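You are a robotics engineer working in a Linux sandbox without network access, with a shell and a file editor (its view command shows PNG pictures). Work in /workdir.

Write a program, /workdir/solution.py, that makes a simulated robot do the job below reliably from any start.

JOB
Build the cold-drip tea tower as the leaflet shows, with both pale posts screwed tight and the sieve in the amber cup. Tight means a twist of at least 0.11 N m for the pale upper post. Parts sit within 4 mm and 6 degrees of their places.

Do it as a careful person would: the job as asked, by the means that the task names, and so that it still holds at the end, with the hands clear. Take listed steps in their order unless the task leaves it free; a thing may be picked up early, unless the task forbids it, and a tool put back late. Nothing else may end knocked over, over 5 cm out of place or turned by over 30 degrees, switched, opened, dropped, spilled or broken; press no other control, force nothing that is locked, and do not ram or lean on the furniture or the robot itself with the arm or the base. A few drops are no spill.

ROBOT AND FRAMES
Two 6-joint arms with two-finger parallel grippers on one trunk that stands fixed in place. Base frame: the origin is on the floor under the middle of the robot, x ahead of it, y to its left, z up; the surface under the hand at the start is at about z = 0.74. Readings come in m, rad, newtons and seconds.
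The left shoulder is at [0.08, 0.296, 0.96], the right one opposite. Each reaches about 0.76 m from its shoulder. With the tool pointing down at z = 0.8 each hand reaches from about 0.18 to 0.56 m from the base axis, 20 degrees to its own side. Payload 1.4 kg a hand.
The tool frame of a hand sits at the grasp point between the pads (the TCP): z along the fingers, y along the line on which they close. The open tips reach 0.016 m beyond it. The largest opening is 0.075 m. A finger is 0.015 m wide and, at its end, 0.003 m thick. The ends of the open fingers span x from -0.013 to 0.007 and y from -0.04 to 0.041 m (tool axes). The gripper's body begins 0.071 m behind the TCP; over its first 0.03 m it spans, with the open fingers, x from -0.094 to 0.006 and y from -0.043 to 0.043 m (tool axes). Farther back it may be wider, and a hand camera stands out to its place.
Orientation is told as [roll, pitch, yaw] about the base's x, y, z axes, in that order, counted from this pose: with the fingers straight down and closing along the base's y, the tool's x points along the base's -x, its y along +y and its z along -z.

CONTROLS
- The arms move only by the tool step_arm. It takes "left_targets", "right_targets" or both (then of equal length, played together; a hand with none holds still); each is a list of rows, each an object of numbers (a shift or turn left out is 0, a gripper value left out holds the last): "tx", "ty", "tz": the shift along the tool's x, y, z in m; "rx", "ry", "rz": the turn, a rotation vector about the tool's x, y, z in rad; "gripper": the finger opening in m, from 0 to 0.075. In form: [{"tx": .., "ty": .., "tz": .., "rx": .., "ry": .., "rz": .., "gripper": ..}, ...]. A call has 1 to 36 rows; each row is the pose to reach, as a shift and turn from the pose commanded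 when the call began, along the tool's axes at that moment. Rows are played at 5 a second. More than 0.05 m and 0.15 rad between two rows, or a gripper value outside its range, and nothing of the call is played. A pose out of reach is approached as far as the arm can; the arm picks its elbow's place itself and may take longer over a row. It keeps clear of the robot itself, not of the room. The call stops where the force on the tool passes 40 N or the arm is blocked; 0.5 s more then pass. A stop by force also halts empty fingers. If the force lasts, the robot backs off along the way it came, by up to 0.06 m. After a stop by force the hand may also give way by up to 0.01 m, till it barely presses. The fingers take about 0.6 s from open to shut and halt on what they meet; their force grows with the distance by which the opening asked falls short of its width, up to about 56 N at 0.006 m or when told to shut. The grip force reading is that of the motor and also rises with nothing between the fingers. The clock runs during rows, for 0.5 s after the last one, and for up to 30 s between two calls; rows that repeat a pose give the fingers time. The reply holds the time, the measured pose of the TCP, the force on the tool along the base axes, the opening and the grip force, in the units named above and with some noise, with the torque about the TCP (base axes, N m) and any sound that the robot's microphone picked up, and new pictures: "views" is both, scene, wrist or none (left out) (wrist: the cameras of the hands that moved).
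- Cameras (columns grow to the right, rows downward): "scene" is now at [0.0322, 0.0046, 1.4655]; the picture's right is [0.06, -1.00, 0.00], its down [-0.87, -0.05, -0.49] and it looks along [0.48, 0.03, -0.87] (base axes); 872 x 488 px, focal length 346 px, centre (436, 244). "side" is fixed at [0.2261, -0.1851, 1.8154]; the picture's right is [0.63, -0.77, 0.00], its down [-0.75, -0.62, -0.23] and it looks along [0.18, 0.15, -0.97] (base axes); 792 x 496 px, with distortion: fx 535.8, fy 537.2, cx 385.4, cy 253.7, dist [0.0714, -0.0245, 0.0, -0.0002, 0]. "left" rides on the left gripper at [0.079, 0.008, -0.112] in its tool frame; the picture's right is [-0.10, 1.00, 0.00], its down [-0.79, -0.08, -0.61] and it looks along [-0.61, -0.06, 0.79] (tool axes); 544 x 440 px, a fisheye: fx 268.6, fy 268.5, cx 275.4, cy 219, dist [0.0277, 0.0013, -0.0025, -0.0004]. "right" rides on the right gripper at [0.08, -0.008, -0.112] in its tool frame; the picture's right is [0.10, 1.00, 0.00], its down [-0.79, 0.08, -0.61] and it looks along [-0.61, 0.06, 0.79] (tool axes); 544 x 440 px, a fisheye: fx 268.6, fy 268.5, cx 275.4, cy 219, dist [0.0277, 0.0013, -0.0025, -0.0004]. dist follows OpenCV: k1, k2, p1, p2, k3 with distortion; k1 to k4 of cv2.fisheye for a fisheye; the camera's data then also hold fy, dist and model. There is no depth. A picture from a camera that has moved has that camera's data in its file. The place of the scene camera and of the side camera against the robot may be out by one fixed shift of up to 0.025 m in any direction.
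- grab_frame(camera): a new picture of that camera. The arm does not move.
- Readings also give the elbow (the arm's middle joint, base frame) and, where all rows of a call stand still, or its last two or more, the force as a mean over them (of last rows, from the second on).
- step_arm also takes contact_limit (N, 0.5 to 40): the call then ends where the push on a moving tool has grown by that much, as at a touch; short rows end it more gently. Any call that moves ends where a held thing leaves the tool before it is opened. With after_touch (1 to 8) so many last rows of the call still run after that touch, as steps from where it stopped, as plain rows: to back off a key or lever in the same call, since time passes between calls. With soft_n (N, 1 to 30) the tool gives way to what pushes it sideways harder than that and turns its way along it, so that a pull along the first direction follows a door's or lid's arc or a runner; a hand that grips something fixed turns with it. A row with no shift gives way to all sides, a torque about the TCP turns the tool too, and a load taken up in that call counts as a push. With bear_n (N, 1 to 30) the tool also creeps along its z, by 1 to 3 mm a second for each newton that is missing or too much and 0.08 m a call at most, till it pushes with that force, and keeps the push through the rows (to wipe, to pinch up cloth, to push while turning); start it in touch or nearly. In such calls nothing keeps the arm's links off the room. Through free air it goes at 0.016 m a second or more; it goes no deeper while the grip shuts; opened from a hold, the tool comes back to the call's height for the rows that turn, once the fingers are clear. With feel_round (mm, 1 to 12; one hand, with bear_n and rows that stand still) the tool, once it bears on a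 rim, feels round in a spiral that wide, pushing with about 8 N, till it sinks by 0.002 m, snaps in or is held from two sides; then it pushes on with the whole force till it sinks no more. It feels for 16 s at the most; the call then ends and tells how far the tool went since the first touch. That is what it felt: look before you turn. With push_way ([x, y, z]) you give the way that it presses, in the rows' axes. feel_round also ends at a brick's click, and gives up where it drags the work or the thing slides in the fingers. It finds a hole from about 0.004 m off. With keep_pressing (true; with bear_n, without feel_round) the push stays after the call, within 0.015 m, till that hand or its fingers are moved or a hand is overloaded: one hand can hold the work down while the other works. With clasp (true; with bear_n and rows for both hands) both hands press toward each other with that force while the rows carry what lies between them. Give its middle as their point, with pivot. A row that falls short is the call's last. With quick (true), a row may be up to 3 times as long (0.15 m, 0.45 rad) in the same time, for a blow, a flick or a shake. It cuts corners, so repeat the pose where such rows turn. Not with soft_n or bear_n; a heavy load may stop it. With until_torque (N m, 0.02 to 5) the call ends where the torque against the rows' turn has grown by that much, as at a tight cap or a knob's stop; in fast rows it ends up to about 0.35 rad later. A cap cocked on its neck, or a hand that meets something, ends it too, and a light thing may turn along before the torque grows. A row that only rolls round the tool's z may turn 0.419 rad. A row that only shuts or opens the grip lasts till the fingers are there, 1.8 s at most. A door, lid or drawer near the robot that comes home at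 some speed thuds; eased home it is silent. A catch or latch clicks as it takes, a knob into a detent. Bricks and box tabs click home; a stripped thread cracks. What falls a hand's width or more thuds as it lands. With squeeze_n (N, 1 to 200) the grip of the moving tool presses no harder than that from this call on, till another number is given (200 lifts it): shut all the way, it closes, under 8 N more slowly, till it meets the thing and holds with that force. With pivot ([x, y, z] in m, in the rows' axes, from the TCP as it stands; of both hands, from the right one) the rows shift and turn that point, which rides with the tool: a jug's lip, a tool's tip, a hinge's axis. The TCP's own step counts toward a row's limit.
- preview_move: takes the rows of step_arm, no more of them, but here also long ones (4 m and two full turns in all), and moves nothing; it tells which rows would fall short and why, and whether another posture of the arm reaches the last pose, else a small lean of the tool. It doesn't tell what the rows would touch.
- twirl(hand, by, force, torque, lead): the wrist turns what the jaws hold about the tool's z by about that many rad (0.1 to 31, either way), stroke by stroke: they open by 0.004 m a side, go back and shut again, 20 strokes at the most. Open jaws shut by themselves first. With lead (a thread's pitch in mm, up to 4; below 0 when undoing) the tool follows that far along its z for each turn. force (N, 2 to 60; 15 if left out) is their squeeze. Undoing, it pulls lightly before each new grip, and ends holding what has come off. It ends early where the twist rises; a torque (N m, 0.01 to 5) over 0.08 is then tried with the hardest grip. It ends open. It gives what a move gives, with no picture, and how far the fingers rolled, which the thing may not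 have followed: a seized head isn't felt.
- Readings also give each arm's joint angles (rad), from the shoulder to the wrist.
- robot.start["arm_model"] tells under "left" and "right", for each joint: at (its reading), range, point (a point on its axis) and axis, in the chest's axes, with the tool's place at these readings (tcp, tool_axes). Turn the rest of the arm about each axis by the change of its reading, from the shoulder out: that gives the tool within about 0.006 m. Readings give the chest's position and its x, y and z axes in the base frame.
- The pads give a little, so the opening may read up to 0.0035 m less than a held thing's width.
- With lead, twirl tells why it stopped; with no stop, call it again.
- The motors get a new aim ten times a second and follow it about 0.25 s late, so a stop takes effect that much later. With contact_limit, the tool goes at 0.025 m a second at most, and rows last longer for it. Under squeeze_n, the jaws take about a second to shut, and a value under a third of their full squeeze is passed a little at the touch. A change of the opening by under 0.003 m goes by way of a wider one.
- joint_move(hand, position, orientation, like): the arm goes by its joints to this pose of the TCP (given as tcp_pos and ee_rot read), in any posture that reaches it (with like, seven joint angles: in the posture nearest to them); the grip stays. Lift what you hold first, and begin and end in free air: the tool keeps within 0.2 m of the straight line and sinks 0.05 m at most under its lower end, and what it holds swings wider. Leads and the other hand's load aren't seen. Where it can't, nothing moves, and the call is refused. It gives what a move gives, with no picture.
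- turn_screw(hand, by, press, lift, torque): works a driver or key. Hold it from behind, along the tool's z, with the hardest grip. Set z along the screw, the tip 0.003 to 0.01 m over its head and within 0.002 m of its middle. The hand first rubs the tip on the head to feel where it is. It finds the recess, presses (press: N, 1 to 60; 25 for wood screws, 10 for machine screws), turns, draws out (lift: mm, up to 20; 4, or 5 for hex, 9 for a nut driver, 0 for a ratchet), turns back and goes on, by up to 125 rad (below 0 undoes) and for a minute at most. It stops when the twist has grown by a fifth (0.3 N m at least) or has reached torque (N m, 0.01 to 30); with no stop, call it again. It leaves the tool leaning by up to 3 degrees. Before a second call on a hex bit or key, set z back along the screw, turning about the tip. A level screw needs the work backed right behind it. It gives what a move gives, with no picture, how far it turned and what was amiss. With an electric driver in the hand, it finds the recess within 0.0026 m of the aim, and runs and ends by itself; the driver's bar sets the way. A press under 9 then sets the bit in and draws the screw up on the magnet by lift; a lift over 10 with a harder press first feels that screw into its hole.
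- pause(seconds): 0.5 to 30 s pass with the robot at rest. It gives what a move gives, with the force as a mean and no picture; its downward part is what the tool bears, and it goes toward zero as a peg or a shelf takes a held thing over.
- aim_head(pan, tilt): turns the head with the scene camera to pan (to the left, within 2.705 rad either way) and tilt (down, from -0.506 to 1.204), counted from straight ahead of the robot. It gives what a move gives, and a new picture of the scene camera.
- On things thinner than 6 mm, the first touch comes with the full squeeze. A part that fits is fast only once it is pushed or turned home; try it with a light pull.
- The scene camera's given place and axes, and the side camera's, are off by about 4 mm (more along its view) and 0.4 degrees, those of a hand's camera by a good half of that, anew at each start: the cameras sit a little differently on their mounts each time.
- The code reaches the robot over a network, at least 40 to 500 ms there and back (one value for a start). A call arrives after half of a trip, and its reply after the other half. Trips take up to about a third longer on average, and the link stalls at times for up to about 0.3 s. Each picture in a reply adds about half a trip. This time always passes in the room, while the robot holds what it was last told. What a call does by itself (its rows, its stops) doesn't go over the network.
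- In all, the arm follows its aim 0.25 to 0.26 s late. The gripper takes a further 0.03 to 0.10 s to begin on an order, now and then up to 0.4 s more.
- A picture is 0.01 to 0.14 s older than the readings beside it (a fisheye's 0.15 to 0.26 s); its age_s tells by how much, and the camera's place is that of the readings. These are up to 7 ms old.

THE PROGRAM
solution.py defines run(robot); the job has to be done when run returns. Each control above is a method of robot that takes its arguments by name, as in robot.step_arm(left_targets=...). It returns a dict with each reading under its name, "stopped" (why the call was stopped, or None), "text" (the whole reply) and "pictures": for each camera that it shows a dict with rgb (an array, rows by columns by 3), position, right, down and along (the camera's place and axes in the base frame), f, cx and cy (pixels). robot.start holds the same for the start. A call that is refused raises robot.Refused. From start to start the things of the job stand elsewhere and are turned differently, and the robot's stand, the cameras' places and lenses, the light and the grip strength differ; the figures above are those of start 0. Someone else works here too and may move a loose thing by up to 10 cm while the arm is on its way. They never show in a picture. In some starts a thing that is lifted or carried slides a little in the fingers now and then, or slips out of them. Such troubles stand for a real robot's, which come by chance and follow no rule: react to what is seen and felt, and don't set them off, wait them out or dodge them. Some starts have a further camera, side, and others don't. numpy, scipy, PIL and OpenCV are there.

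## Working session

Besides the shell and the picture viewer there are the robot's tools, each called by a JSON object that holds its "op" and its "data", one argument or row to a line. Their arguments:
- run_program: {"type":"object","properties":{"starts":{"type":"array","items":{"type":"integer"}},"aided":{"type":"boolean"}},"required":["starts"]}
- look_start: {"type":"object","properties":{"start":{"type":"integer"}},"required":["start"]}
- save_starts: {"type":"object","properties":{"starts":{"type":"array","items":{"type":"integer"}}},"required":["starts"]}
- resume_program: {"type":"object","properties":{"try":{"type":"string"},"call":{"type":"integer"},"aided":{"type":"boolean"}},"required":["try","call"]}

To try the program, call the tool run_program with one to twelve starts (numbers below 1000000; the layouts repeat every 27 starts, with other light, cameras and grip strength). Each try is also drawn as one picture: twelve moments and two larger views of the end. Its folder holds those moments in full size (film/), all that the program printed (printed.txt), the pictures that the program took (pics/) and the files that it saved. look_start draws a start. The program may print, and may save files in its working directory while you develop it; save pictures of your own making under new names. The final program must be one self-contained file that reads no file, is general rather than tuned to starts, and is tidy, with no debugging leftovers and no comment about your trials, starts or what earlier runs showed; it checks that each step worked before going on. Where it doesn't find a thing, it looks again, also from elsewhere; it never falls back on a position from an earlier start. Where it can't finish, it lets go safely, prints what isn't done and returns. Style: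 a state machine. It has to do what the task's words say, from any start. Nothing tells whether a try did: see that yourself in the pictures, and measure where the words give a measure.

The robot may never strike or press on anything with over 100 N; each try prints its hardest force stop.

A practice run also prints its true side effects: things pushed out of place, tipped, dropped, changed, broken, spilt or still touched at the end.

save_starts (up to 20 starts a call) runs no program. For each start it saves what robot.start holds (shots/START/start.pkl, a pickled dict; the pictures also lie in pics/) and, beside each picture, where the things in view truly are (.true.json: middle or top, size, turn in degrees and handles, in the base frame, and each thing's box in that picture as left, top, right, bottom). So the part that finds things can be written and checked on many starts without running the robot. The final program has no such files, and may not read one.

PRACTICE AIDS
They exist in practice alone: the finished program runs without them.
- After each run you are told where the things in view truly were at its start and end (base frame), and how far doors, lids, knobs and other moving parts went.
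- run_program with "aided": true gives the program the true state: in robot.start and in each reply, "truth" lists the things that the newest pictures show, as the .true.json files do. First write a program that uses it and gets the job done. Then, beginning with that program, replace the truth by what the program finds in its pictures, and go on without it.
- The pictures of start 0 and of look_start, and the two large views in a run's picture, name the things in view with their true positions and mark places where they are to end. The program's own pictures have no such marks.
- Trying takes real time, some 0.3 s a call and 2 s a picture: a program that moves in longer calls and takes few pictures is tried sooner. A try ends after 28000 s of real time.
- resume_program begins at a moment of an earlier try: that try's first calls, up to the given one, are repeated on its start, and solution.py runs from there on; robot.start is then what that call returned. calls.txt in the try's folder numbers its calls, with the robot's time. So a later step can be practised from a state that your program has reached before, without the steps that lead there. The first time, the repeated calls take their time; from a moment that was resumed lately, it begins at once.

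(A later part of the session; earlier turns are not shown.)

View /workdir/runs/032_start856/film.png

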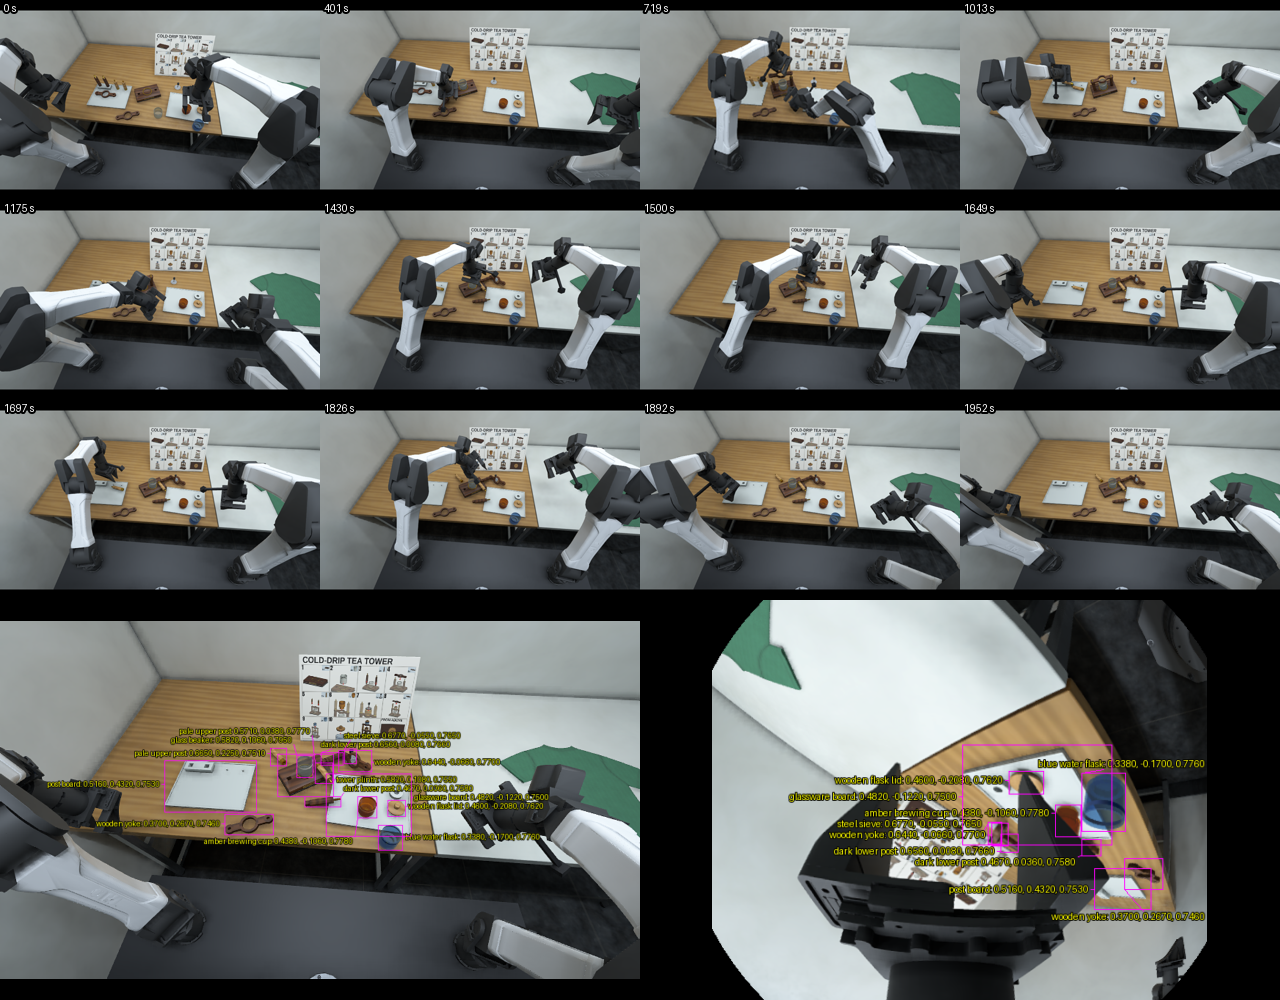

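```bash
cd /workdir; ls; wc -l mod/*.py; ls runs | tail -20
```

```text
__pycache__
an1.py
an10.py
an11.py
an12.py
an13.py
an14.py
an15.py
an16.py
an17.py
an18.py
an19.py
an2.py
an20.py
an21.py
an22.py
an23.py
an24.py
an25.py
an26.py
an27.py
an28.py
an29.py
an3.py
an30.py
an31.py
an32.py
an33.py
an34.py
an35.py
an36.py
an37.py
an38.py
an39.py
an4.py
an40.py
an41.py
an42.py
an5.py
an6.py
an7.py
an8.py
an9.py
build.py
built.py
crop.py
dev.py
devkit.py
devrun.py
dims.json
edit.py
exp1.py
exp2.py
exp3.py
exp4.py
exp5.py
exp6.py
exp7.py
exp8.py
exp9.py
fake.py
fing.py
fing2.py
inject.json
kin0.py
leaflets.py
lie.py
meas.py
meas0.py
mod
mod_0720
mod_1230
mod_1310
mod_2030
mod_run021
mod_run025
mod_run027
mod_run029
mont.py
old
ov.py
pics
replay.py
runs
shots
showp.py
shw.py
solution.py
solution_029.py
src
start0
stub.py
sv.py
synth.py
tab.py
tmp
   167 mod/a_geometry.py
   193 mod/b_parts.py
   189 mod/b_shapes.py
   191 mod/c_belief.py
   265 mod/d_search.py
   257 mod/d_vision.py
    78 mod/dims.py
   327 mod/e_plan.py
   123 mod/f_motion.py
   366 mod/g_skills.py
   203 mod/h_states.py
  2359 total
028_start515
029_start622
029_start655
029_start688
029_start716
029_start747
029_start771
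030_start3
031_start801
031_start805
031_start812
031_start817
031_start823
031_start830
032_start840
032_start845
032_start849
032_start852
032_start856
032_start861
```

```bash
cd /workdir; cat mod/a_geometry.py mod/b_shapes.py mod/b_parts.py
```

```text
import collections
import contextlib
import enum
import functools
import itertools
import os

# The matrices are small, so that further threads would only slow them down.
os.environ["OMP_NUM_THREADS"] = os.environ["OPENBLAS_NUM_THREADS"] = "1"

import cv2
import numpy as np
from scipy.spatial import ConvexHull
from scipy.spatial.distance import cdist
from scipy.spatial.transform import Rotation

cv2.setNumThreads(1)

# ---------------------------------------------------------------- poses and kinematics

TABLE = 0.74
MM, DEG = 0.001, np.pi / 180
SIDE = {"left": 1.0, "right": -1.0}
DOWN = np.diag([-1.0, 1.0, -1.0])
UP = np.array([0.0, 0.0, 1.0])
UPPER_ARM, FOREARM, FOREARM_BEND = 0.264, np.hypot(0.245, 0.06), np.arctan2(0.06, 0.245)
JOINT_AXES = (2, 1, 1, 1, 0, 2)
JOINT_LOW = np.array([-1.9, -1.45, 0.25, -1.49, -1.49, -2.01])
JOINT_HIGH = np.array([1.9, 2.0, 2.95, 1.49, 1.49, 2.01])
RANDOM = np.random.default_rng(0)


def log(*words):
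    pass


def norm(v):
    return np.sqrt((v * v).sum(-1))


def unit(v):
    v = np.asarray(v, float)
    return v / (norm(v)[..., None] + 1e-12)


def pose(R, p):
    R, p = np.asarray(R, float), np.asarray(p, float)
    T = np.zeros(np.broadcast_shapes(R.shape[:-2], p.shape[:-1]) + (4, 4))
    T[..., :3, :3], T[..., :3, 3], T[..., 3, 3] = R, p, 1
    return T


def turn(axis, angle):
    """The pose that turns about a coordinate axis (0, 1 or 2)."""
    angle = np.asarray(angle, float)
    T = np.zeros(angle.shape + (4, 4))
    i, j = (axis + 1) % 3, (axis + 2) % 3
    T[..., axis, axis] = T[..., 3, 3] = 1
    T[..., i, i] = T[..., j, j] = np.cos(angle)
    T[..., j, i], T[..., i, j] = np.sin(angle), -np.sin(angle)
    return T


def shift(x=0.0, y=0.0, z=0.0):
    return pose(np.eye(3), np.stack(np.broadcast_arrays(x, y, z), -1))


def inv(T):
    Rt = np.swapaxes(T[..., :3, :3], -1, -2)
    return pose(Rt, -(Rt @ T[..., :3, 3:])[..., 0])


def apply(T, points):
    """Points (n, 3) under one pose or a stack of poses."""
    return points @ np.swapaxes(T[..., :3, :3], -1, -2) + T[..., None, :3, 3]


def twist(v):
    """The pose with shift v[:3] and rotation vector v[3:]."""
    return pose(Rotation.from_rotvec(v[..., 3:]).as_matrix(), v[..., :3])


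def between(A, B):
    """Shift and rotation vector from pose A to pose B, in A's axes."""
    D = inv(A) @ B
    return np.concatenate([D[..., :3, 3], Rotation.from_matrix(D[..., :3, :3]).as_rotvec()], -1)


def nudge(T, v):
    """T shifted by v[:3] and turned by v[3:] about its own origin, both in the outer axes."""
    return pose(twist(v)[..., :3, :3] @ T[:3, :3], T[:3, 3] + v[..., :3])


def adjoint(R, p):
    """Maps a twist given in axes R at point p to the outer axes and origin."""
    A = np.zeros((6, 6))
    A[:3, :3] = A[3:, 3:] = R
    A[:3, 3:] = np.cross(p, R.T).T
    return A


def lean(T):
    """The angle between a pose's z axis and the vertical."""
    return np.arccos(np.clip(T[..., 2, 2], -1, 1))


def heading(T):
    return np.arctan2(T[..., 1, 0], T[..., 0, 0])


def upright(T):
    return shift(*T[:3, 3]) @ turn(2, heading(T))


def wrap(angle, period=2 * np.pi):
    return (angle + period / 2) % period - period / 2


def tool_pose(point, azimuth=0.0, tilt=0.0, spin=0.0):
    """The tool at a point, leaning by tilt from straight down so that it points along azimuth."""
    return pose(np.eye(3), point) @ turn(2, azimuth) @ turn(1, -tilt) @ turn(2, spin) @ pose(DOWN, np.zeros(3))


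def shoulder(side):
    return np.array([0.06, 0.3 * SIDE[side], 0.96])


def links(side, q, stand=0.0):
    """The frames of the six links and of the tool for joint angles q, with the shoulder shifted by stand."""
    offsets = (shoulder(side) + stand, (0.02, 0, 0), (0, 0, UPPER_ARM), (0.245, 0, 0.06), (0, 0, -0.074), (0, 0, 0))
    angles = q - np.array([0, 0, np.pi / 2, np.pi / 2, 0, 0])
    T, frames = np.eye(4), []
    for k in range(6):
        T = T @ shift(*offsets[k]) @ turn(JOINT_AXES[k], angles[..., k])
        frames.append(T)
    return frames + [T @ pose(DOWN, (-0.044, 0, -0.1663))]


def jacobian(frames):
    """The tool's twist in the room by each joint's turn, from the frames of the links."""
    axes = np.array([frame[:3, axis] for frame, axis in zip(frames, JOINT_AXES)])
    return np.c_[np.cross([frame[:3, 3] for frame in frames[:6]], axes), axes].T


def joints(side, T, stand=0.0):
    """Joint angles for tool poses, with NaN where a pose is out of reach."""
    R = T[..., :3, :3]
    wrist = T[..., :3, 3] + R @ np.array([-0.044, 0, -0.1663]) - shoulder(side) - stand
    swing = np.arctan2(wrist[..., 1], wrist[..., 0])
    M = turn(2, -swing)[..., :3, :3] @ R @ DOWN
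    pitch = np.arctan2(M[..., 0, 2], M[..., 2, 2])
    r = np.hypot(wrist[..., 0], wrist[..., 1]) + 0.074 * np.sin(pitch) - 0.02
    z = wrist[..., 2] + 0.074 * np.cos(pitch)
    c = (r * r + z * z - UPPER_ARM ** 2 - FOREARM ** 2) / (2 * UPPER_ARM * FOREARM)
    bend = np.arccos(np.where(abs(c) <= 1, c, np.nan))
    lift = np.arctan2(r, z) - np.arctan2(FOREARM * np.sin(bend), UPPER_ARM + FOREARM * np.cos(bend))
    elbow = bend + FOREARM_BEND
    return np.stack([swing, lift, elbow, pitch - lift - elbow + np.pi, -np.arcsin(np.clip(M[..., 1, 2], -1, 1)),
                     np.arctan2(M[..., 1, 0], M[..., 1, 1])], -1)


def joint_room(q):
    """The least angle left to a joint's end, to a stretched elbow or a wrist over the shoulder; negative beyond."""
    lift, bend = q[..., 1], q[..., 2] - FOREARM_BEND
    ahead = UPPER_ARM * np.sin(lift) + FOREARM * np.sin(lift + bend) + 0.074 * np.sin(q[..., 1:4].sum(-1))
    rooms = (q - JOINT_LOW).min(-1), (JOINT_HIGH - q).min(-1), 0.5 * (bend - 0.2), 4 * (ahead - 0.02)
    return np.nan_to_num(np.min(rooms, 0), nan=-1.0)
from a_geometry import *

# ---------------------------------------------------------------- the shapes of things

# How red, green and blue usually change from the inside of an outline to its outside.
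NEUTRAL, DARK, HOLLOW = (0, 0, 0), (1, 1, 1), (-1, -1, -1)
BLUE, AMBER, BRASS, WHITE = (1, 0, -0.3), (-0.2, 0.6, 0.8), (-0.5, -0.6, 0.7), (0, -0.3, -1)
# Colours against the table's, as logarithms of brightness, red to green and blue to green; then their tolerances.
COLOURS = {
    "walnut": (-0.65, 0.05, 0.21, 0.5, 0.09, 0.1),
    "maple": (-0.1, 0.0, 0.02, 0.4, 0.06, 0.08),
    "amber": (-0.8, 0.42, -0.3, 0.45, 0.2, 0.25),
    "blue": (-0.4, -0.57, 0.72, 0.4, 0.17, 0.2),
    "glass": (0.1, -0.22, 0.28, 0.25, 0.1, 0.11),
    "white": (0.45, -0.25, 0.39, 0.25, 0.06, 0.07),
    "black": (-0.8, -0.22, 0.37, 0.45, 0.1, 0.12),
}


class Shape:
    """A rigid body as solids (for clearance and hiding) and edges (for matching), all in mm."""

    def __init__(self, name, tone=NEUTRAL, opaque=True, spacing=2.0, tilts=(0,), good_fit=0.5):
        """tilts lists how the body may lean at rest, in degrees; good_fit is the share of its edges that must show."""
        self.name, self.tone, self.opaque, self.spacing, self.good_fit = name, tone, opaque, spacing, good_fit
        self.tilts, self.fold = np.array(tilts) * DEG, 1
        self.solids = np.zeros((0, 8))
        self.curves = np.zeros((0, 17))
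        self.walls, self.marks = [], []

    def paint(self, colour, xs, ys, zs):
        """Adds a grid of points that show in a colour; the last colour is that of the outline."""
        self.marks.append((colour, np.array(list(itertools.product(xs, ys, zs))) * MM))
        return self

    def solid(self, z0, z1, r=0.0, hole=None, half=(0, 0), at=(0, 0)):
        """Adds an upright prism: a rectangle widened by r, with a round hole if given."""
        row = [*at, (z0 + z1) / 2, *half, (z1 - z0) / 2, r, hole or -1e3]
        self.solids = np.vstack([self.solids, np.array(row) * MM])
        centre, reach = self.solids[:, :3], self.solids[:, 3:6] + self.solids[:, 6:7] * [1, 1, 0]
        self.low, self.high = (centre - reach).min(0), (centre + reach).max(0)
        self.middle, self.radius = (self.low + self.high) / 2, norm(self.high - self.low) / 2
        return self

    def curve(self, points, along, faces, outline=1.0, crease=0.0, tone=None, keep=None):
        """Adds an edge between two faces, with its weights as an outline and as a crease."""
        columns = [points * MM, along, *faces, unit(self.tone if tone is None else tone), [outline, crease]]
        rows = np.hstack([np.broadcast_to(c, (len(points), np.shape(c)[-1])) for c in columns])
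        self.curves = np.vstack([self.curves, rows if keep is None else rows[keep(points)]])

    def line(self, a, b, faces, **looks):
        a, b = np.array(a, float), np.array(b, float)
        n = max(2, int(norm(b - a) / self.spacing))
        self.curve(a + (np.arange(n)[:, None] + 0.5) / n * (b - a), unit(b - a), faces, **looks)

    def lathe(self, profile, sides=0, half=(0, 0), at=(0, 0), ribs=0.0, **looks):
        """Adds the edges of a profile of (radius, height, crease weight), swept round or with flat sides.

        The profile has the material on its left; its first and last corner get no edge of their own.
        """
        corners = np.array([c[:2] for c in profile], float)
        steps = unit(np.diff(corners, axis=0))
        normals = np.c_[steps[:, 1], -steps[:, 0]]
        centre = np.array([*at, 0.0])

        def outward(angle, radial=1.0, up=0.0):
            return np.stack(np.broadcast_arrays(radial * np.cos(angle), radial * np.sin(angle), up), -1)

        def corner(k, r, z):
            angle = (k + 0.5) * 2 * np.pi / sides
            return centre + outward(angle, r / np.cos(np.pi / sides), z) + np.sign(outward(angle)) * [*half, 0]

        for i in range(1, len(profile) - 1):
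            r, z, crease = profile[i]
            convex = steps[i - 1, 0] * steps[i, 1] >= steps[i - 1, 1] * steps[i, 0]
            weights = dict(looks, outline=float(convex), crease=crease)
            for k in range(sides):
                faces = [outward(k * 2 * np.pi / sides, *n) for n in normals[i - 1:i + 1]]
                self.line(corner(k - 1, r, z), corner(k, r, z), faces, **weights)
            if not sides:
                angle = np.linspace(0, 2 * np.pi, max(12, int(2 * np.pi * r / self.spacing)), endpoint=False)
                faces = [outward(angle, *n) for n in normals[i - 1:i + 1]]
                self.curve(centre + outward(angle, r, z), outward(angle + np.pi / 2), faces, **weights)
        for a, b, n in zip(corners, corners[1:], normals):
            if n[0] < 0.3 or b[1] - a[1] < 2.5:
                continue
            for k in range(sides):
                faces = [outward(j * 2 * np.pi / sides, *n) for j in (k, k + 1)]
                self.line(corner(k, *a), corner(k, *b), faces, crease=ribs, **looks)
            if not sides:
                self.walls.append((centre * MM, a * MM, b * MM, unit(looks.get("tone", self.tone))))
        return self

    def distance(self, points):
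        """The signed distance of points (in the shape's frame) from its solids."""
        x, y, z = points[..., 0], points[..., 1], points[..., 2]
        least = np.full(x.shape, np.inf)
        for cx, cy, cz, hx, hy, hz, r, hole in self.solids:
            dx, dy, dz = abs(x - cx) - hx, abs(y - cy) - hy, abs(z - cz) - hz
            flat = np.hypot(np.maximum(dx, 0), np.maximum(dy, 0)) + np.minimum(np.maximum(dx, dy), 0) - r
            if hole > 0:
                flat = np.maximum(flat, hole - np.hypot(x - cx, y - cy))
            least = np.minimum(least, np.hypot(np.maximum(flat, 0), np.maximum(dz, 0))
                               + np.minimum(np.maximum(flat, dz), 0))
        return least

    def spheres(self):
        """Spheres (centre and radius) that stand in for the shape while it is carried."""
        axes = [np.arange(a + 2 * MM, b, 2 * MM) for a, b in zip(self.low, self.high)]
        points = np.stack(np.meshgrid(*axes), -1).reshape(-1, 3)
        depth = -self.distance(points)
        points, depth, balls = points[depth > 0], depth[depth > 0], []
        while len(points):
            k = depth.argmax()
            balls.append((*points[k], depth[k] + MM))
            far = norm(points - points[k]) > depth[k] + 8 * MM
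            points, depth = points[far], depth[far]
        return np.array(balls)

    def edges(self, eye):
        """The edge points that face an eye: rows of point, tangent, outward way, tone, weight, is outline."""
        c = self.curves
        sight = unit(eye - c[:, :3])
        first, second = (c[:, 6:9] * sight).sum(1), (c[:, 9:12] * sight).sum(1)
        outline = first * second <= 0
        weight = np.where(outline, c[:, 15], c[:, 16] * np.where(first > 0, 1.0, 0.0 if self.opaque else 0.5))
        weight = weight * (abs((c[:, 3:6] * sight).sum(1)) < 0.97)
        rows = [np.c_[c[:, :6], c[:, 6:9] + c[:, 9:12], c[:, 12:15] * outline[:, None], weight, outline]]
        for centre, a, b, tone in self.walls:
            offset = eye - centre
            touch = (a[0] + (b[0] - a[0]) / (b[1] - a[1]) * (eye[2] - a[1])) / (norm(offset[:2]) + 1e-9)
            if abs(touch) < 0.97:
                n = max(2, int(norm(b - a) / (self.spacing * MM)))
                r, z = (a + (np.arange(n)[:, None] + 0.5) / n * (b - a)).T
                for angle in np.arctan2(offset[1], offset[0]) + np.arccos(touch) * np.array([-1, 1]):
                    out = np.array([np.cos(angle), np.sin(angle), 0])
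                    rest = np.r_[unit((b[0] - a[0]) * out + (b[1] - a[1]) * UP), out, tone, 1.0, 1.0]
                    rows.append(np.c_[centre + r[:, None] * out + z[:, None] * UP, np.tile(rest, (n, 1))])
        rows = np.vstack(rows)
        return rows[rows[:, 12] > 0]


class Finger(Shape):
    """A finger in the tool's axes, with its pad at y = 0 and its back toward +y."""

    ALONG = np.array([-71, -55, -40, -20, -13, 0, 14.5]) * MM
    REAR = np.array([-94, -90, -61, -35, -27, -15, -4]) * MM
    BACK = np.array([24, 24, 18, 9.6, 6.7, 4.4, 2.2]) * MM
    FRONT = 0.0075

    def __init__(self):
        super().__init__("finger", DARK, opaque=False)
        self.solid(-71, 15, half=(51, 12.5), at=(-43.5, 12))
        self.line((7.5, 21.3, -48), (7.5, 6.7, -13), ((1, 0, 0), (-1, 0.01, 0)))
        self.line((7.5, 6.7, -13), (7.5, 2.3, 12), ((1, 0, 0), (-1, 0.01, 0)))
        self.line((7.5, 0.6, 13.3), (7.5, 1.5, 13.3), ((1, 0, 0), (0, 0, 1)), outline=2.0)
        self.line((-34.5, 0.9, -20), (-14.5, -0.8, 0), ((0, -1, 0), (0, 0.99, 0)))
        self.line((-14.5, -0.8, 0), (-5, -0.5, 12), ((0, -1, 0), (0, 0.99, 0)))

    def distance(self, points):
        x, y, z = points[..., 0], points[..., 1], points[..., 2]
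        return np.max([x - self.FRONT, 0.7 * (np.interp(z, self.ALONG, self.REAR) - x), -y,
                       y - np.interp(z, self.ALONG, self.BACK), z - self.ALONG[-1], self.ALONG[0] - z], 0)

    def spheres(self):
        balls = []
        for z in np.array([13.5, 9, 4, -2, -9, -17, -26, -37, -49, -61]) * MM:
            r = max(np.interp(z, self.ALONG, self.BACK) / 2, 2 * MM)
            front, rear = self.FRONT - r, np.interp(z, self.ALONG, self.REAR) + r
            balls += [(x, r, z, r) for x in np.linspace(rear, front, int((front - rear) / (r + 5 * MM)) + 2)]
        return np.array(balls)


FINGER = Finger()
PALM = Shape("palm").solid(-101, -69, half=(51, 44), at=(-43, 0))
# Spheres on the arm, by the index of the frame that carries them (6 is the tool).
ARM_BALLS = {
    1: [(0, 0, z, 48) for z in (130, 200, 264)],
    2: [(x, 0, 60, 44) for x in (0, 60, 120, 180, 245)],
    3: [(0, 0, -35, 38), (0, 0, -74, 38), (55, 0, -74, 38)],
    6: [(x, y, -84, 17) for x in (-78, -55, -32, -9) for y in (-30, 0, 30)]
       + [(-44, 0, -108, 33), (-44, 0, -136, 33), (5, 0, -112, 10), (28, 0, -112, 10), (52, 0, -112, 10)],
}
CAMERA_BALL = (86, 8, -120, 26)
ELBOW_BALL, BEYOND_WRIST = 2, slice(sum(len(ARM_BALLS[k]) for k in (1, 2, 3)), None)
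PLATE = Shape("robot").solid(775, 896, half=(133, 423), at=(30, 0)).solid(0, 893, half=(100, 200))
PLATE.solid(893, 1500, 35, at=(-50, 0)).solid(893, 975, 52, at=(60, 300)).solid(893, 975, 52, at=(60, -300))
from b_shapes import *

# ---------------------------------------------------------------- the parts of the tower and what stands around

WAYS = 24
SPAN = 62
# Tilts of the tool, in degrees, for parts at the end of the arm's reach.
STRETCHED = (45, 52, 57, 61, 64, 70)


def grips(width, heights, depths=(0,), x=0, azimuths=(0,), tilts=range(0, 136, 15), cost=0.0):
    """Manners of gripping across an upright axis at x: the tool's pose, the width between the pads and a cost.

    The axis crosses the pads at the given height, and by the given depth beyond the grasp point.
    """
    return [(tool_pose((x * MM, 0, z * MM), azimuth * DEG, tilt * DEG, spin) @ shift(-depth * MM / 3, 0, -depth * MM),
             width * MM, cost)
            for z, depth, azimuth, tilt, spin in itertools.product(heights, depths, azimuths, tilts, (0, np.pi))
            if tilt or not spin]


def fingertips(width, heights, depth=10.5, tilts=(35, 45, 55, 65, 75, 90, 105, 120, 135), cost=0.5):
    """Manners of gripping that reach a part which lies fallen over on the table."""
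    return grips(width, heights, (depth,), tilts=tilts, cost=cost)


def part(shape, manners, flats=WAYS, fold=WAYS, squeeze=25):
    """Makes a shape a part: it can be gripped from so many ways round, and fits its place in fold ways.

    A grasp costs the more, the farther it is from the part's axis and from pointing down along it.
    """
    rounds = turn(2, np.arange(WAYS) * 2 * np.pi / WAYS)
    poses, shape.widths, costs = map(np.array, zip(*manners))
    shape.grasps = rounds @ poses[:, None]
    shape.costs = (costs + 8 * norm(poses[:, :2, 3]) + 0.3 * (1 + poses[:, 2, 2]))[:, None]
    shape.fold, shape.squeeze = fold, squeeze
    shape.ways = np.arange(WAYS) % (WAYS // flats) == 0
    return shape


def make_plinth():
    shape = Shape("plinth", DARK, spacing=3).solid(0, 25, half=(85.5, 52.4)).solid(0, 5, half=(87, 54.5))
    shape.solid(25, 30, 32.3, hole=29.5)
    shape.lathe([(0, 5), (0, 25.1, 0.3), (-9, 25.1)], 4, (85.5, 52.4))
    shape.lathe([(-9, 0), (0, 0, 0), (0, 2)], 4, (86, 54.1))
    shape.lathe([(32.3, 28), (32.3, 29.8, 0), (29.5, 29.8)], tone=BRASS)
    shape.lathe([(31, 25.1), (32.3, 25.1, 0), (32.3, 27)], tone=BRASS)
    shape.lathe([(32.3, 29.9), (29.5, 29.9, 0), (29.5, 25)], tone=BRASS)
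    for x in (-SPAN, SPAN):
        shape.lathe([(9.5, 25.1), (7.5, 25.1, 0.5), (7.5, 9)], 4, at=(x, 0), tone=HOLLOW)
    return shape.paint("walnut", (-76, -45, -15, 15, 45, 76), (-43, -17, 17, 43), [25])


def make_beaker():
    shape = Shape("beaker", opaque=False, tilts=(0, 90), good_fit=0.45).solid(0, 58, 27.2, hole=25.2).solid(0, 3, 27.2)
    shape.lathe([(0, 0), (26.8, 0, 0.3), (27.2, 43.3, 0.8), (27.2, 51.3, 0.8), (27.2, 57.8, 0.3), (25.2, 57.8, 0.3),
                 (25.2, 3)])
    shape.paint("glass", (-14, 14), (-14, 14), (12, 28, 44))
    return part(shape, grips(54, (32, 44)) + grips(54, (44, 50), (8,), tilts=STRETCHED))


def make_cup():
    shape = Shape("amber cup", AMBER, False, tilts=(0, 90, 78, 180)).solid(22, 60, 26.7, hole=23.9).solid(0, 24, 20.7)
    shape.lathe([(0, 0), (16.5, 0, 0), (20.7, 6, 0), (20.7, 21.8, 0), (26.7, 21.8, 0), (26.7, 49.7, 0.6),
                 (26.7, 55.8, 0.6), (26.7, 59.7, 0.4), (23.9, 59.7, 0.4), (23.9, 22)])
    shape.paint("amber", (-12, 12), (-12, 12), (12, 30, 48))
    return part(shape, grips(53, (38, 47)) + grips(53, (44, 52), (8,), tilts=STRETCHED))


def make_flask():
    shape = Shape("blue flask", BLUE, False, tilts=(0, 90, 70, 50, 30, 180))
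    shape.solid(23.5, 72.6, 28.8, hole=25.8).solid(9.3, 26, 20.8).solid(0, 10, 4)
    shape.lathe([(0, 9.3), (17.2, 9.3, 0), (20.8, 13.6, 0), (20.8, 23.3, 0), (28.8, 23.3, 0), (28.8, 60.5, 0.6),
                 (28.8, 66.6, 0.6), (28.8, 72.5, 0.4), (25.8, 72.5, 0.4), (25.8, 24)])
    shape.paint("blue", (-13, 13), (-13, 13), (20, 40, 60))
    return part(shape, grips(57.5, (42, 54)) + grips(57.5, (52, 64), (8,), tilts=STRETCHED))


def make_lid():
    shape = Shape("lid", tilts=(0, 65, 142), good_fit=0.38).solid(0, 6.6, 25).solid(6.6, 11, 28.9).solid(11, 27.6, 9.3)
    shape.lathe([(0, 0), (24.5, 0, 0), (25, 6.6, 0), (28.9, 6.6, 0.5), (28.9, 10.7, 0.6), (9, 12.6, 0.6),
                 (9.4, 26.3, 0.3), (7.9, 27.5, 0), (0, 27.5)])
    shape.paint("maple", (-15, 0, 15), (-15, 0, 15), [10])
    by_knob = grips(18.5, (21, 23), (5, 8), tilts=(0, 15, 30, 45, 50, 54, 60, 75, 90))
    return part(shape, by_knob + fingertips(57.8, (9,), 5, (90, 97, 104, 111)))


def make_sieve():
    shape = Shape("sieve", tilts=(0, 109), good_fit=0.45).solid(0, 3.5, 22.7).solid(3.5, 34.3, 2.9).solid(34.3, 49.5, 7)
    shape.lathe([(0, 0), (22.6, 0, 0.5), (22.6, 3.5, 0.6), (2.9, 3.5, 0), (2.9, 34.3)])
    shape.lathe([(2.9, 34.3), (7, 34.3, 0), (7, 48.7, 0), (0, 48.7)], tone=DARK)
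    shape.paint("black", (-2, 2), (-2, 2), (39, 45)).paint("white", (-12, 12), (-12, 12), [2])
    return part(shape, grips(14, (43,), (3, 7)) + fingertips(14, (42,)) + fingertips(45.4, (2,)))


def make_dark_post():
    shape = Shape("dark post", DARK, tilts=(0, 90)).solid(0, 16, half=(7, 7))
    shape.solid(16, 96.3, 10.5).solid(96.3, 121, 3.8)
    shape.lathe([(0, 0), (7, 0, 0.2), (7, 16)], 4, ribs=0.2)
    shape.lathe([(7, 16), (10.5, 16, 0.2), (10.5, 96.3, 0.3), (0, 96.3)], 8, ribs=0.2)
    shape.lathe([(10.5, 96.3), (3.65, 96.3, 0.6), (3.65, 118.6, 0), (2.5, 120.3, 0), (0, 120.3)], tone=NEUTRAL)
    shape.paint("walnut", (-4, 4), (-4, 4), (28, 48, 68, 88))
    by_stud = fingertips(7.3, (108, 114), cost=2)
    return part(shape, grips(21, (60, 80)) + fingertips(21, (22, 45, 64, 78, 89)) + by_stud, 8, 4, 40)


def make_pale_post():
    shape = Shape("pale post", tilts=(0, 90)).solid(0, 77.6, 10.6).solid(77.6, 94, 3.8)
    shape.lathe([(0, 0), (11, 0, 0.5), (11, 13.6, 0.8), (11, 14.6)], tone=BRASS)
    shape.lathe([(10.5, 13.6), (10.5, 77.5, 0.4), (0, 77.5)], 8, ribs=0.3)
    shape.lathe([(10.5, 77.5), (3.8, 77.5, 0.6), (3.8, 90.5, 0), (2.6, 93.1, 0), (0, 93.1)], tone=BRASS)
    shape.paint("maple", (-4, 4), (-4, 4), (24, 46, 68))
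    return part(shape, grips(21, (42, 60)) + fingertips(21, (7, 24, 40, 56, 70)), 8, WAYS, 40)


def make_yoke():
    def off_bar(points):
        return (abs(points[:, 1]) > 12.4) | (abs(points[:, 0]) > SPAN)

    shape = Shape("yoke", DARK, tilts=(0, 25, 45), good_fit=0.45).solid(0, 11.6, 29.9, hole=21.9)
    shape.lathe([(22, 0), (29.9, 0, 0.3), (29.9, 11.5, 0.3), (22, 11.5)], keep=off_bar)
    shape.lathe([(30, 11.5), (21.9, 11.5, 0.3), (21.9, 0, 0.3), (30, 0)])
    for k in (-1, 1):
        end = (k * SPAN, 0)
        shape.solid(0, 11.6, 14.4, hole=4.9, at=end).solid(0, 11.6, half=(14, 11.9), at=(k * 39, 0))
        shape.lathe([(5, 0), (14.4, 0, 0.3), (14.4, 11.5, 0.3), (5, 11.5)], at=end, keep=off_bar)
        shape.lathe([(14, 11.5), (4.9, 11.5, 0.6), (4.9, 0, 0.6), (14, 0)], at=end, tone=NEUTRAL)
        for y, (z, up) in itertools.product((-1, 1), ((0.3, -1), (11.2, 1))):
            shape.line((k * 29, y * 11.85, z), (k * 52, y * 11.85, z), ((0, y, 0), (0, 0, up)), crease=0.3)
    tilts = (0, 15, 30, 38, 45)
    manners = grips(59.5, (8.5, 10.5), (9,), 0, range(-50, 51, 10), tilts)
    manners += [m for x in (-SPAN, SPAN) for m in grips(28.7, (8.5, 10.5), (9,), x, range(-30, 31, 10), tilts)]
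    manners += [m for x in (-48, 48) for m in grips(57, (8.5, 10.5), (9,), x, (80, 90, 100), (0, 15, 30, 45, 55))]
    shape.paint("walnut", (-70, -52, -42, -32, 32, 42, 52, 70), (-7, 7), [9]).paint("walnut", (-9, 9), (-24, 24), [9])
    return part(shape, manners, 2, 2, 50)


def make_board():
    shape = Shape("board", WHITE, spacing=5).solid(0, 7.5, half=(135, 100))
    for k in (-1, 1):
        shape.solid(0, 10.6, half=(2, 99), at=(k * 132.2, 0)).solid(0, 10.6, half=(134, 2), at=(0, k * 97))
    shape.paint("white", (-122, -60, 0, 60, 122), (-87, -30, 30, 87), [8])
    return shape.lathe([(-9, 0), (0, 0, 0), (0, 10.6, 0), (-4, 10.6)], 4, (134.2, 99.1))


def make_rack():
    shape = Shape("rack", spacing=3).solid(8, 26, half=(49.7, 17.8), at=(-65, 65))
    return shape.lathe([(0, 8), (0, 25.7, 1), (-9, 25.7)], 4, (49.7, 17.8), (-65, 65))


def make_stand():
    shape = Shape("stand").solid(8, 19.5, 22.1, hole=8.8, at=(87.5, 47.2))
    return shape.lathe([(22.1, 8), (22.1, 19.1, 1), (8.8, 19.1, 1), (8.8, 8)], at=(87.5, 47.2))


def make_leaflet(top=53):
    shape = Shape("leaflet", opaque=False, spacing=8)
    for k in range(8):
        front = -96 + (top + 96) * k / 8
        shape.solid(33 * k, 33 * (k + 1), half=(210, (96 - front) / 2), at=(0, (96 + front) / 2))
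    corners = np.array([(-210, -96, 4), (210, -96, 4), (210, top, 265), (-210, top, 265)])
    face = unit((0, -261, top + 96))
    for a, b in zip(corners, np.roll(corners, -1, 0)):
        out = unit(np.cross(b - a, face))
        shape.line(a, b, (0.02 * out + face, 0.02 * out - face), tone=WHITE)
    for colour, xs, z in (("walnut", (118, 132, 180, 194), 22), ("walnut", (118, 132, 180, 194), 50),
                          ("white", (-200, -112, -8, 95), 15), ("white", (-200, -112, -8, 95, 200), 110),
                          ("white", (130, 165, 200), 250)):
        shape.paint(colour, xs, [-96 + (top + 96) * z / 265], [z])
    return shape


BEAKER, CUP, FLASK, LID, SIEVE = make_beaker(), make_cup(), make_flask(), make_lid(), make_sieve()
PLINTH, DARK_POST, PALE_POST, YOKE = make_plinth(), make_dark_post(), make_pale_post(), make_yoke()
BOARD, RACK, STAND, LEAFLET = make_board(), make_rack(), make_stand(), make_leaflet()
GLASS, FIXTURES = (BEAKER, CUP, FLASK), (BOARD, RACK, STAND)

# A step puts a part at a pose in the frame of the plinth or of parts of earlier steps, which it enters that deep.
Step = collections.namedtuple("Step", "name shape on at entry")
STEPS = [Step(name, shape, on, shift(x * MM, 0, z * MM), entry * MM) for name, shape, on, x, z, entry in (
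    ("beaker", BEAKER, ("plinth",), 0, 26, 5),
    ("first dark post", DARK_POST, ("plinth",), SPAN, 9.5, 16.5),
    ("second dark post", DARK_POST, ("plinth",), -SPAN, 9.5, 16.5),
    ("lower yoke", YOKE, ("first dark post", "second dark post"), 0, 96.3, 25),
    ("first pale post", PALE_POST, ("first dark post",), 0, 113.5, 8),
    ("second pale post", PALE_POST, ("second dark post",), 0, 113.5, 8),
    ("amber cup", CUP, ("lower yoke",), 0, -10, 22),
    ("sieve", SIEVE, ("amber cup",), 0, 26.3, 34),
    ("upper yoke", YOKE, ("first pale post", "second pale post"), 0, 77.6, 16),
    ("blue flask", FLASK, ("upper yoke",), 0, -11.5, 23),
    ("lid", LID, ("blue flask",), 0, 66, 7),
)]
SCREWED_DOWN = 108.4 * MM
```

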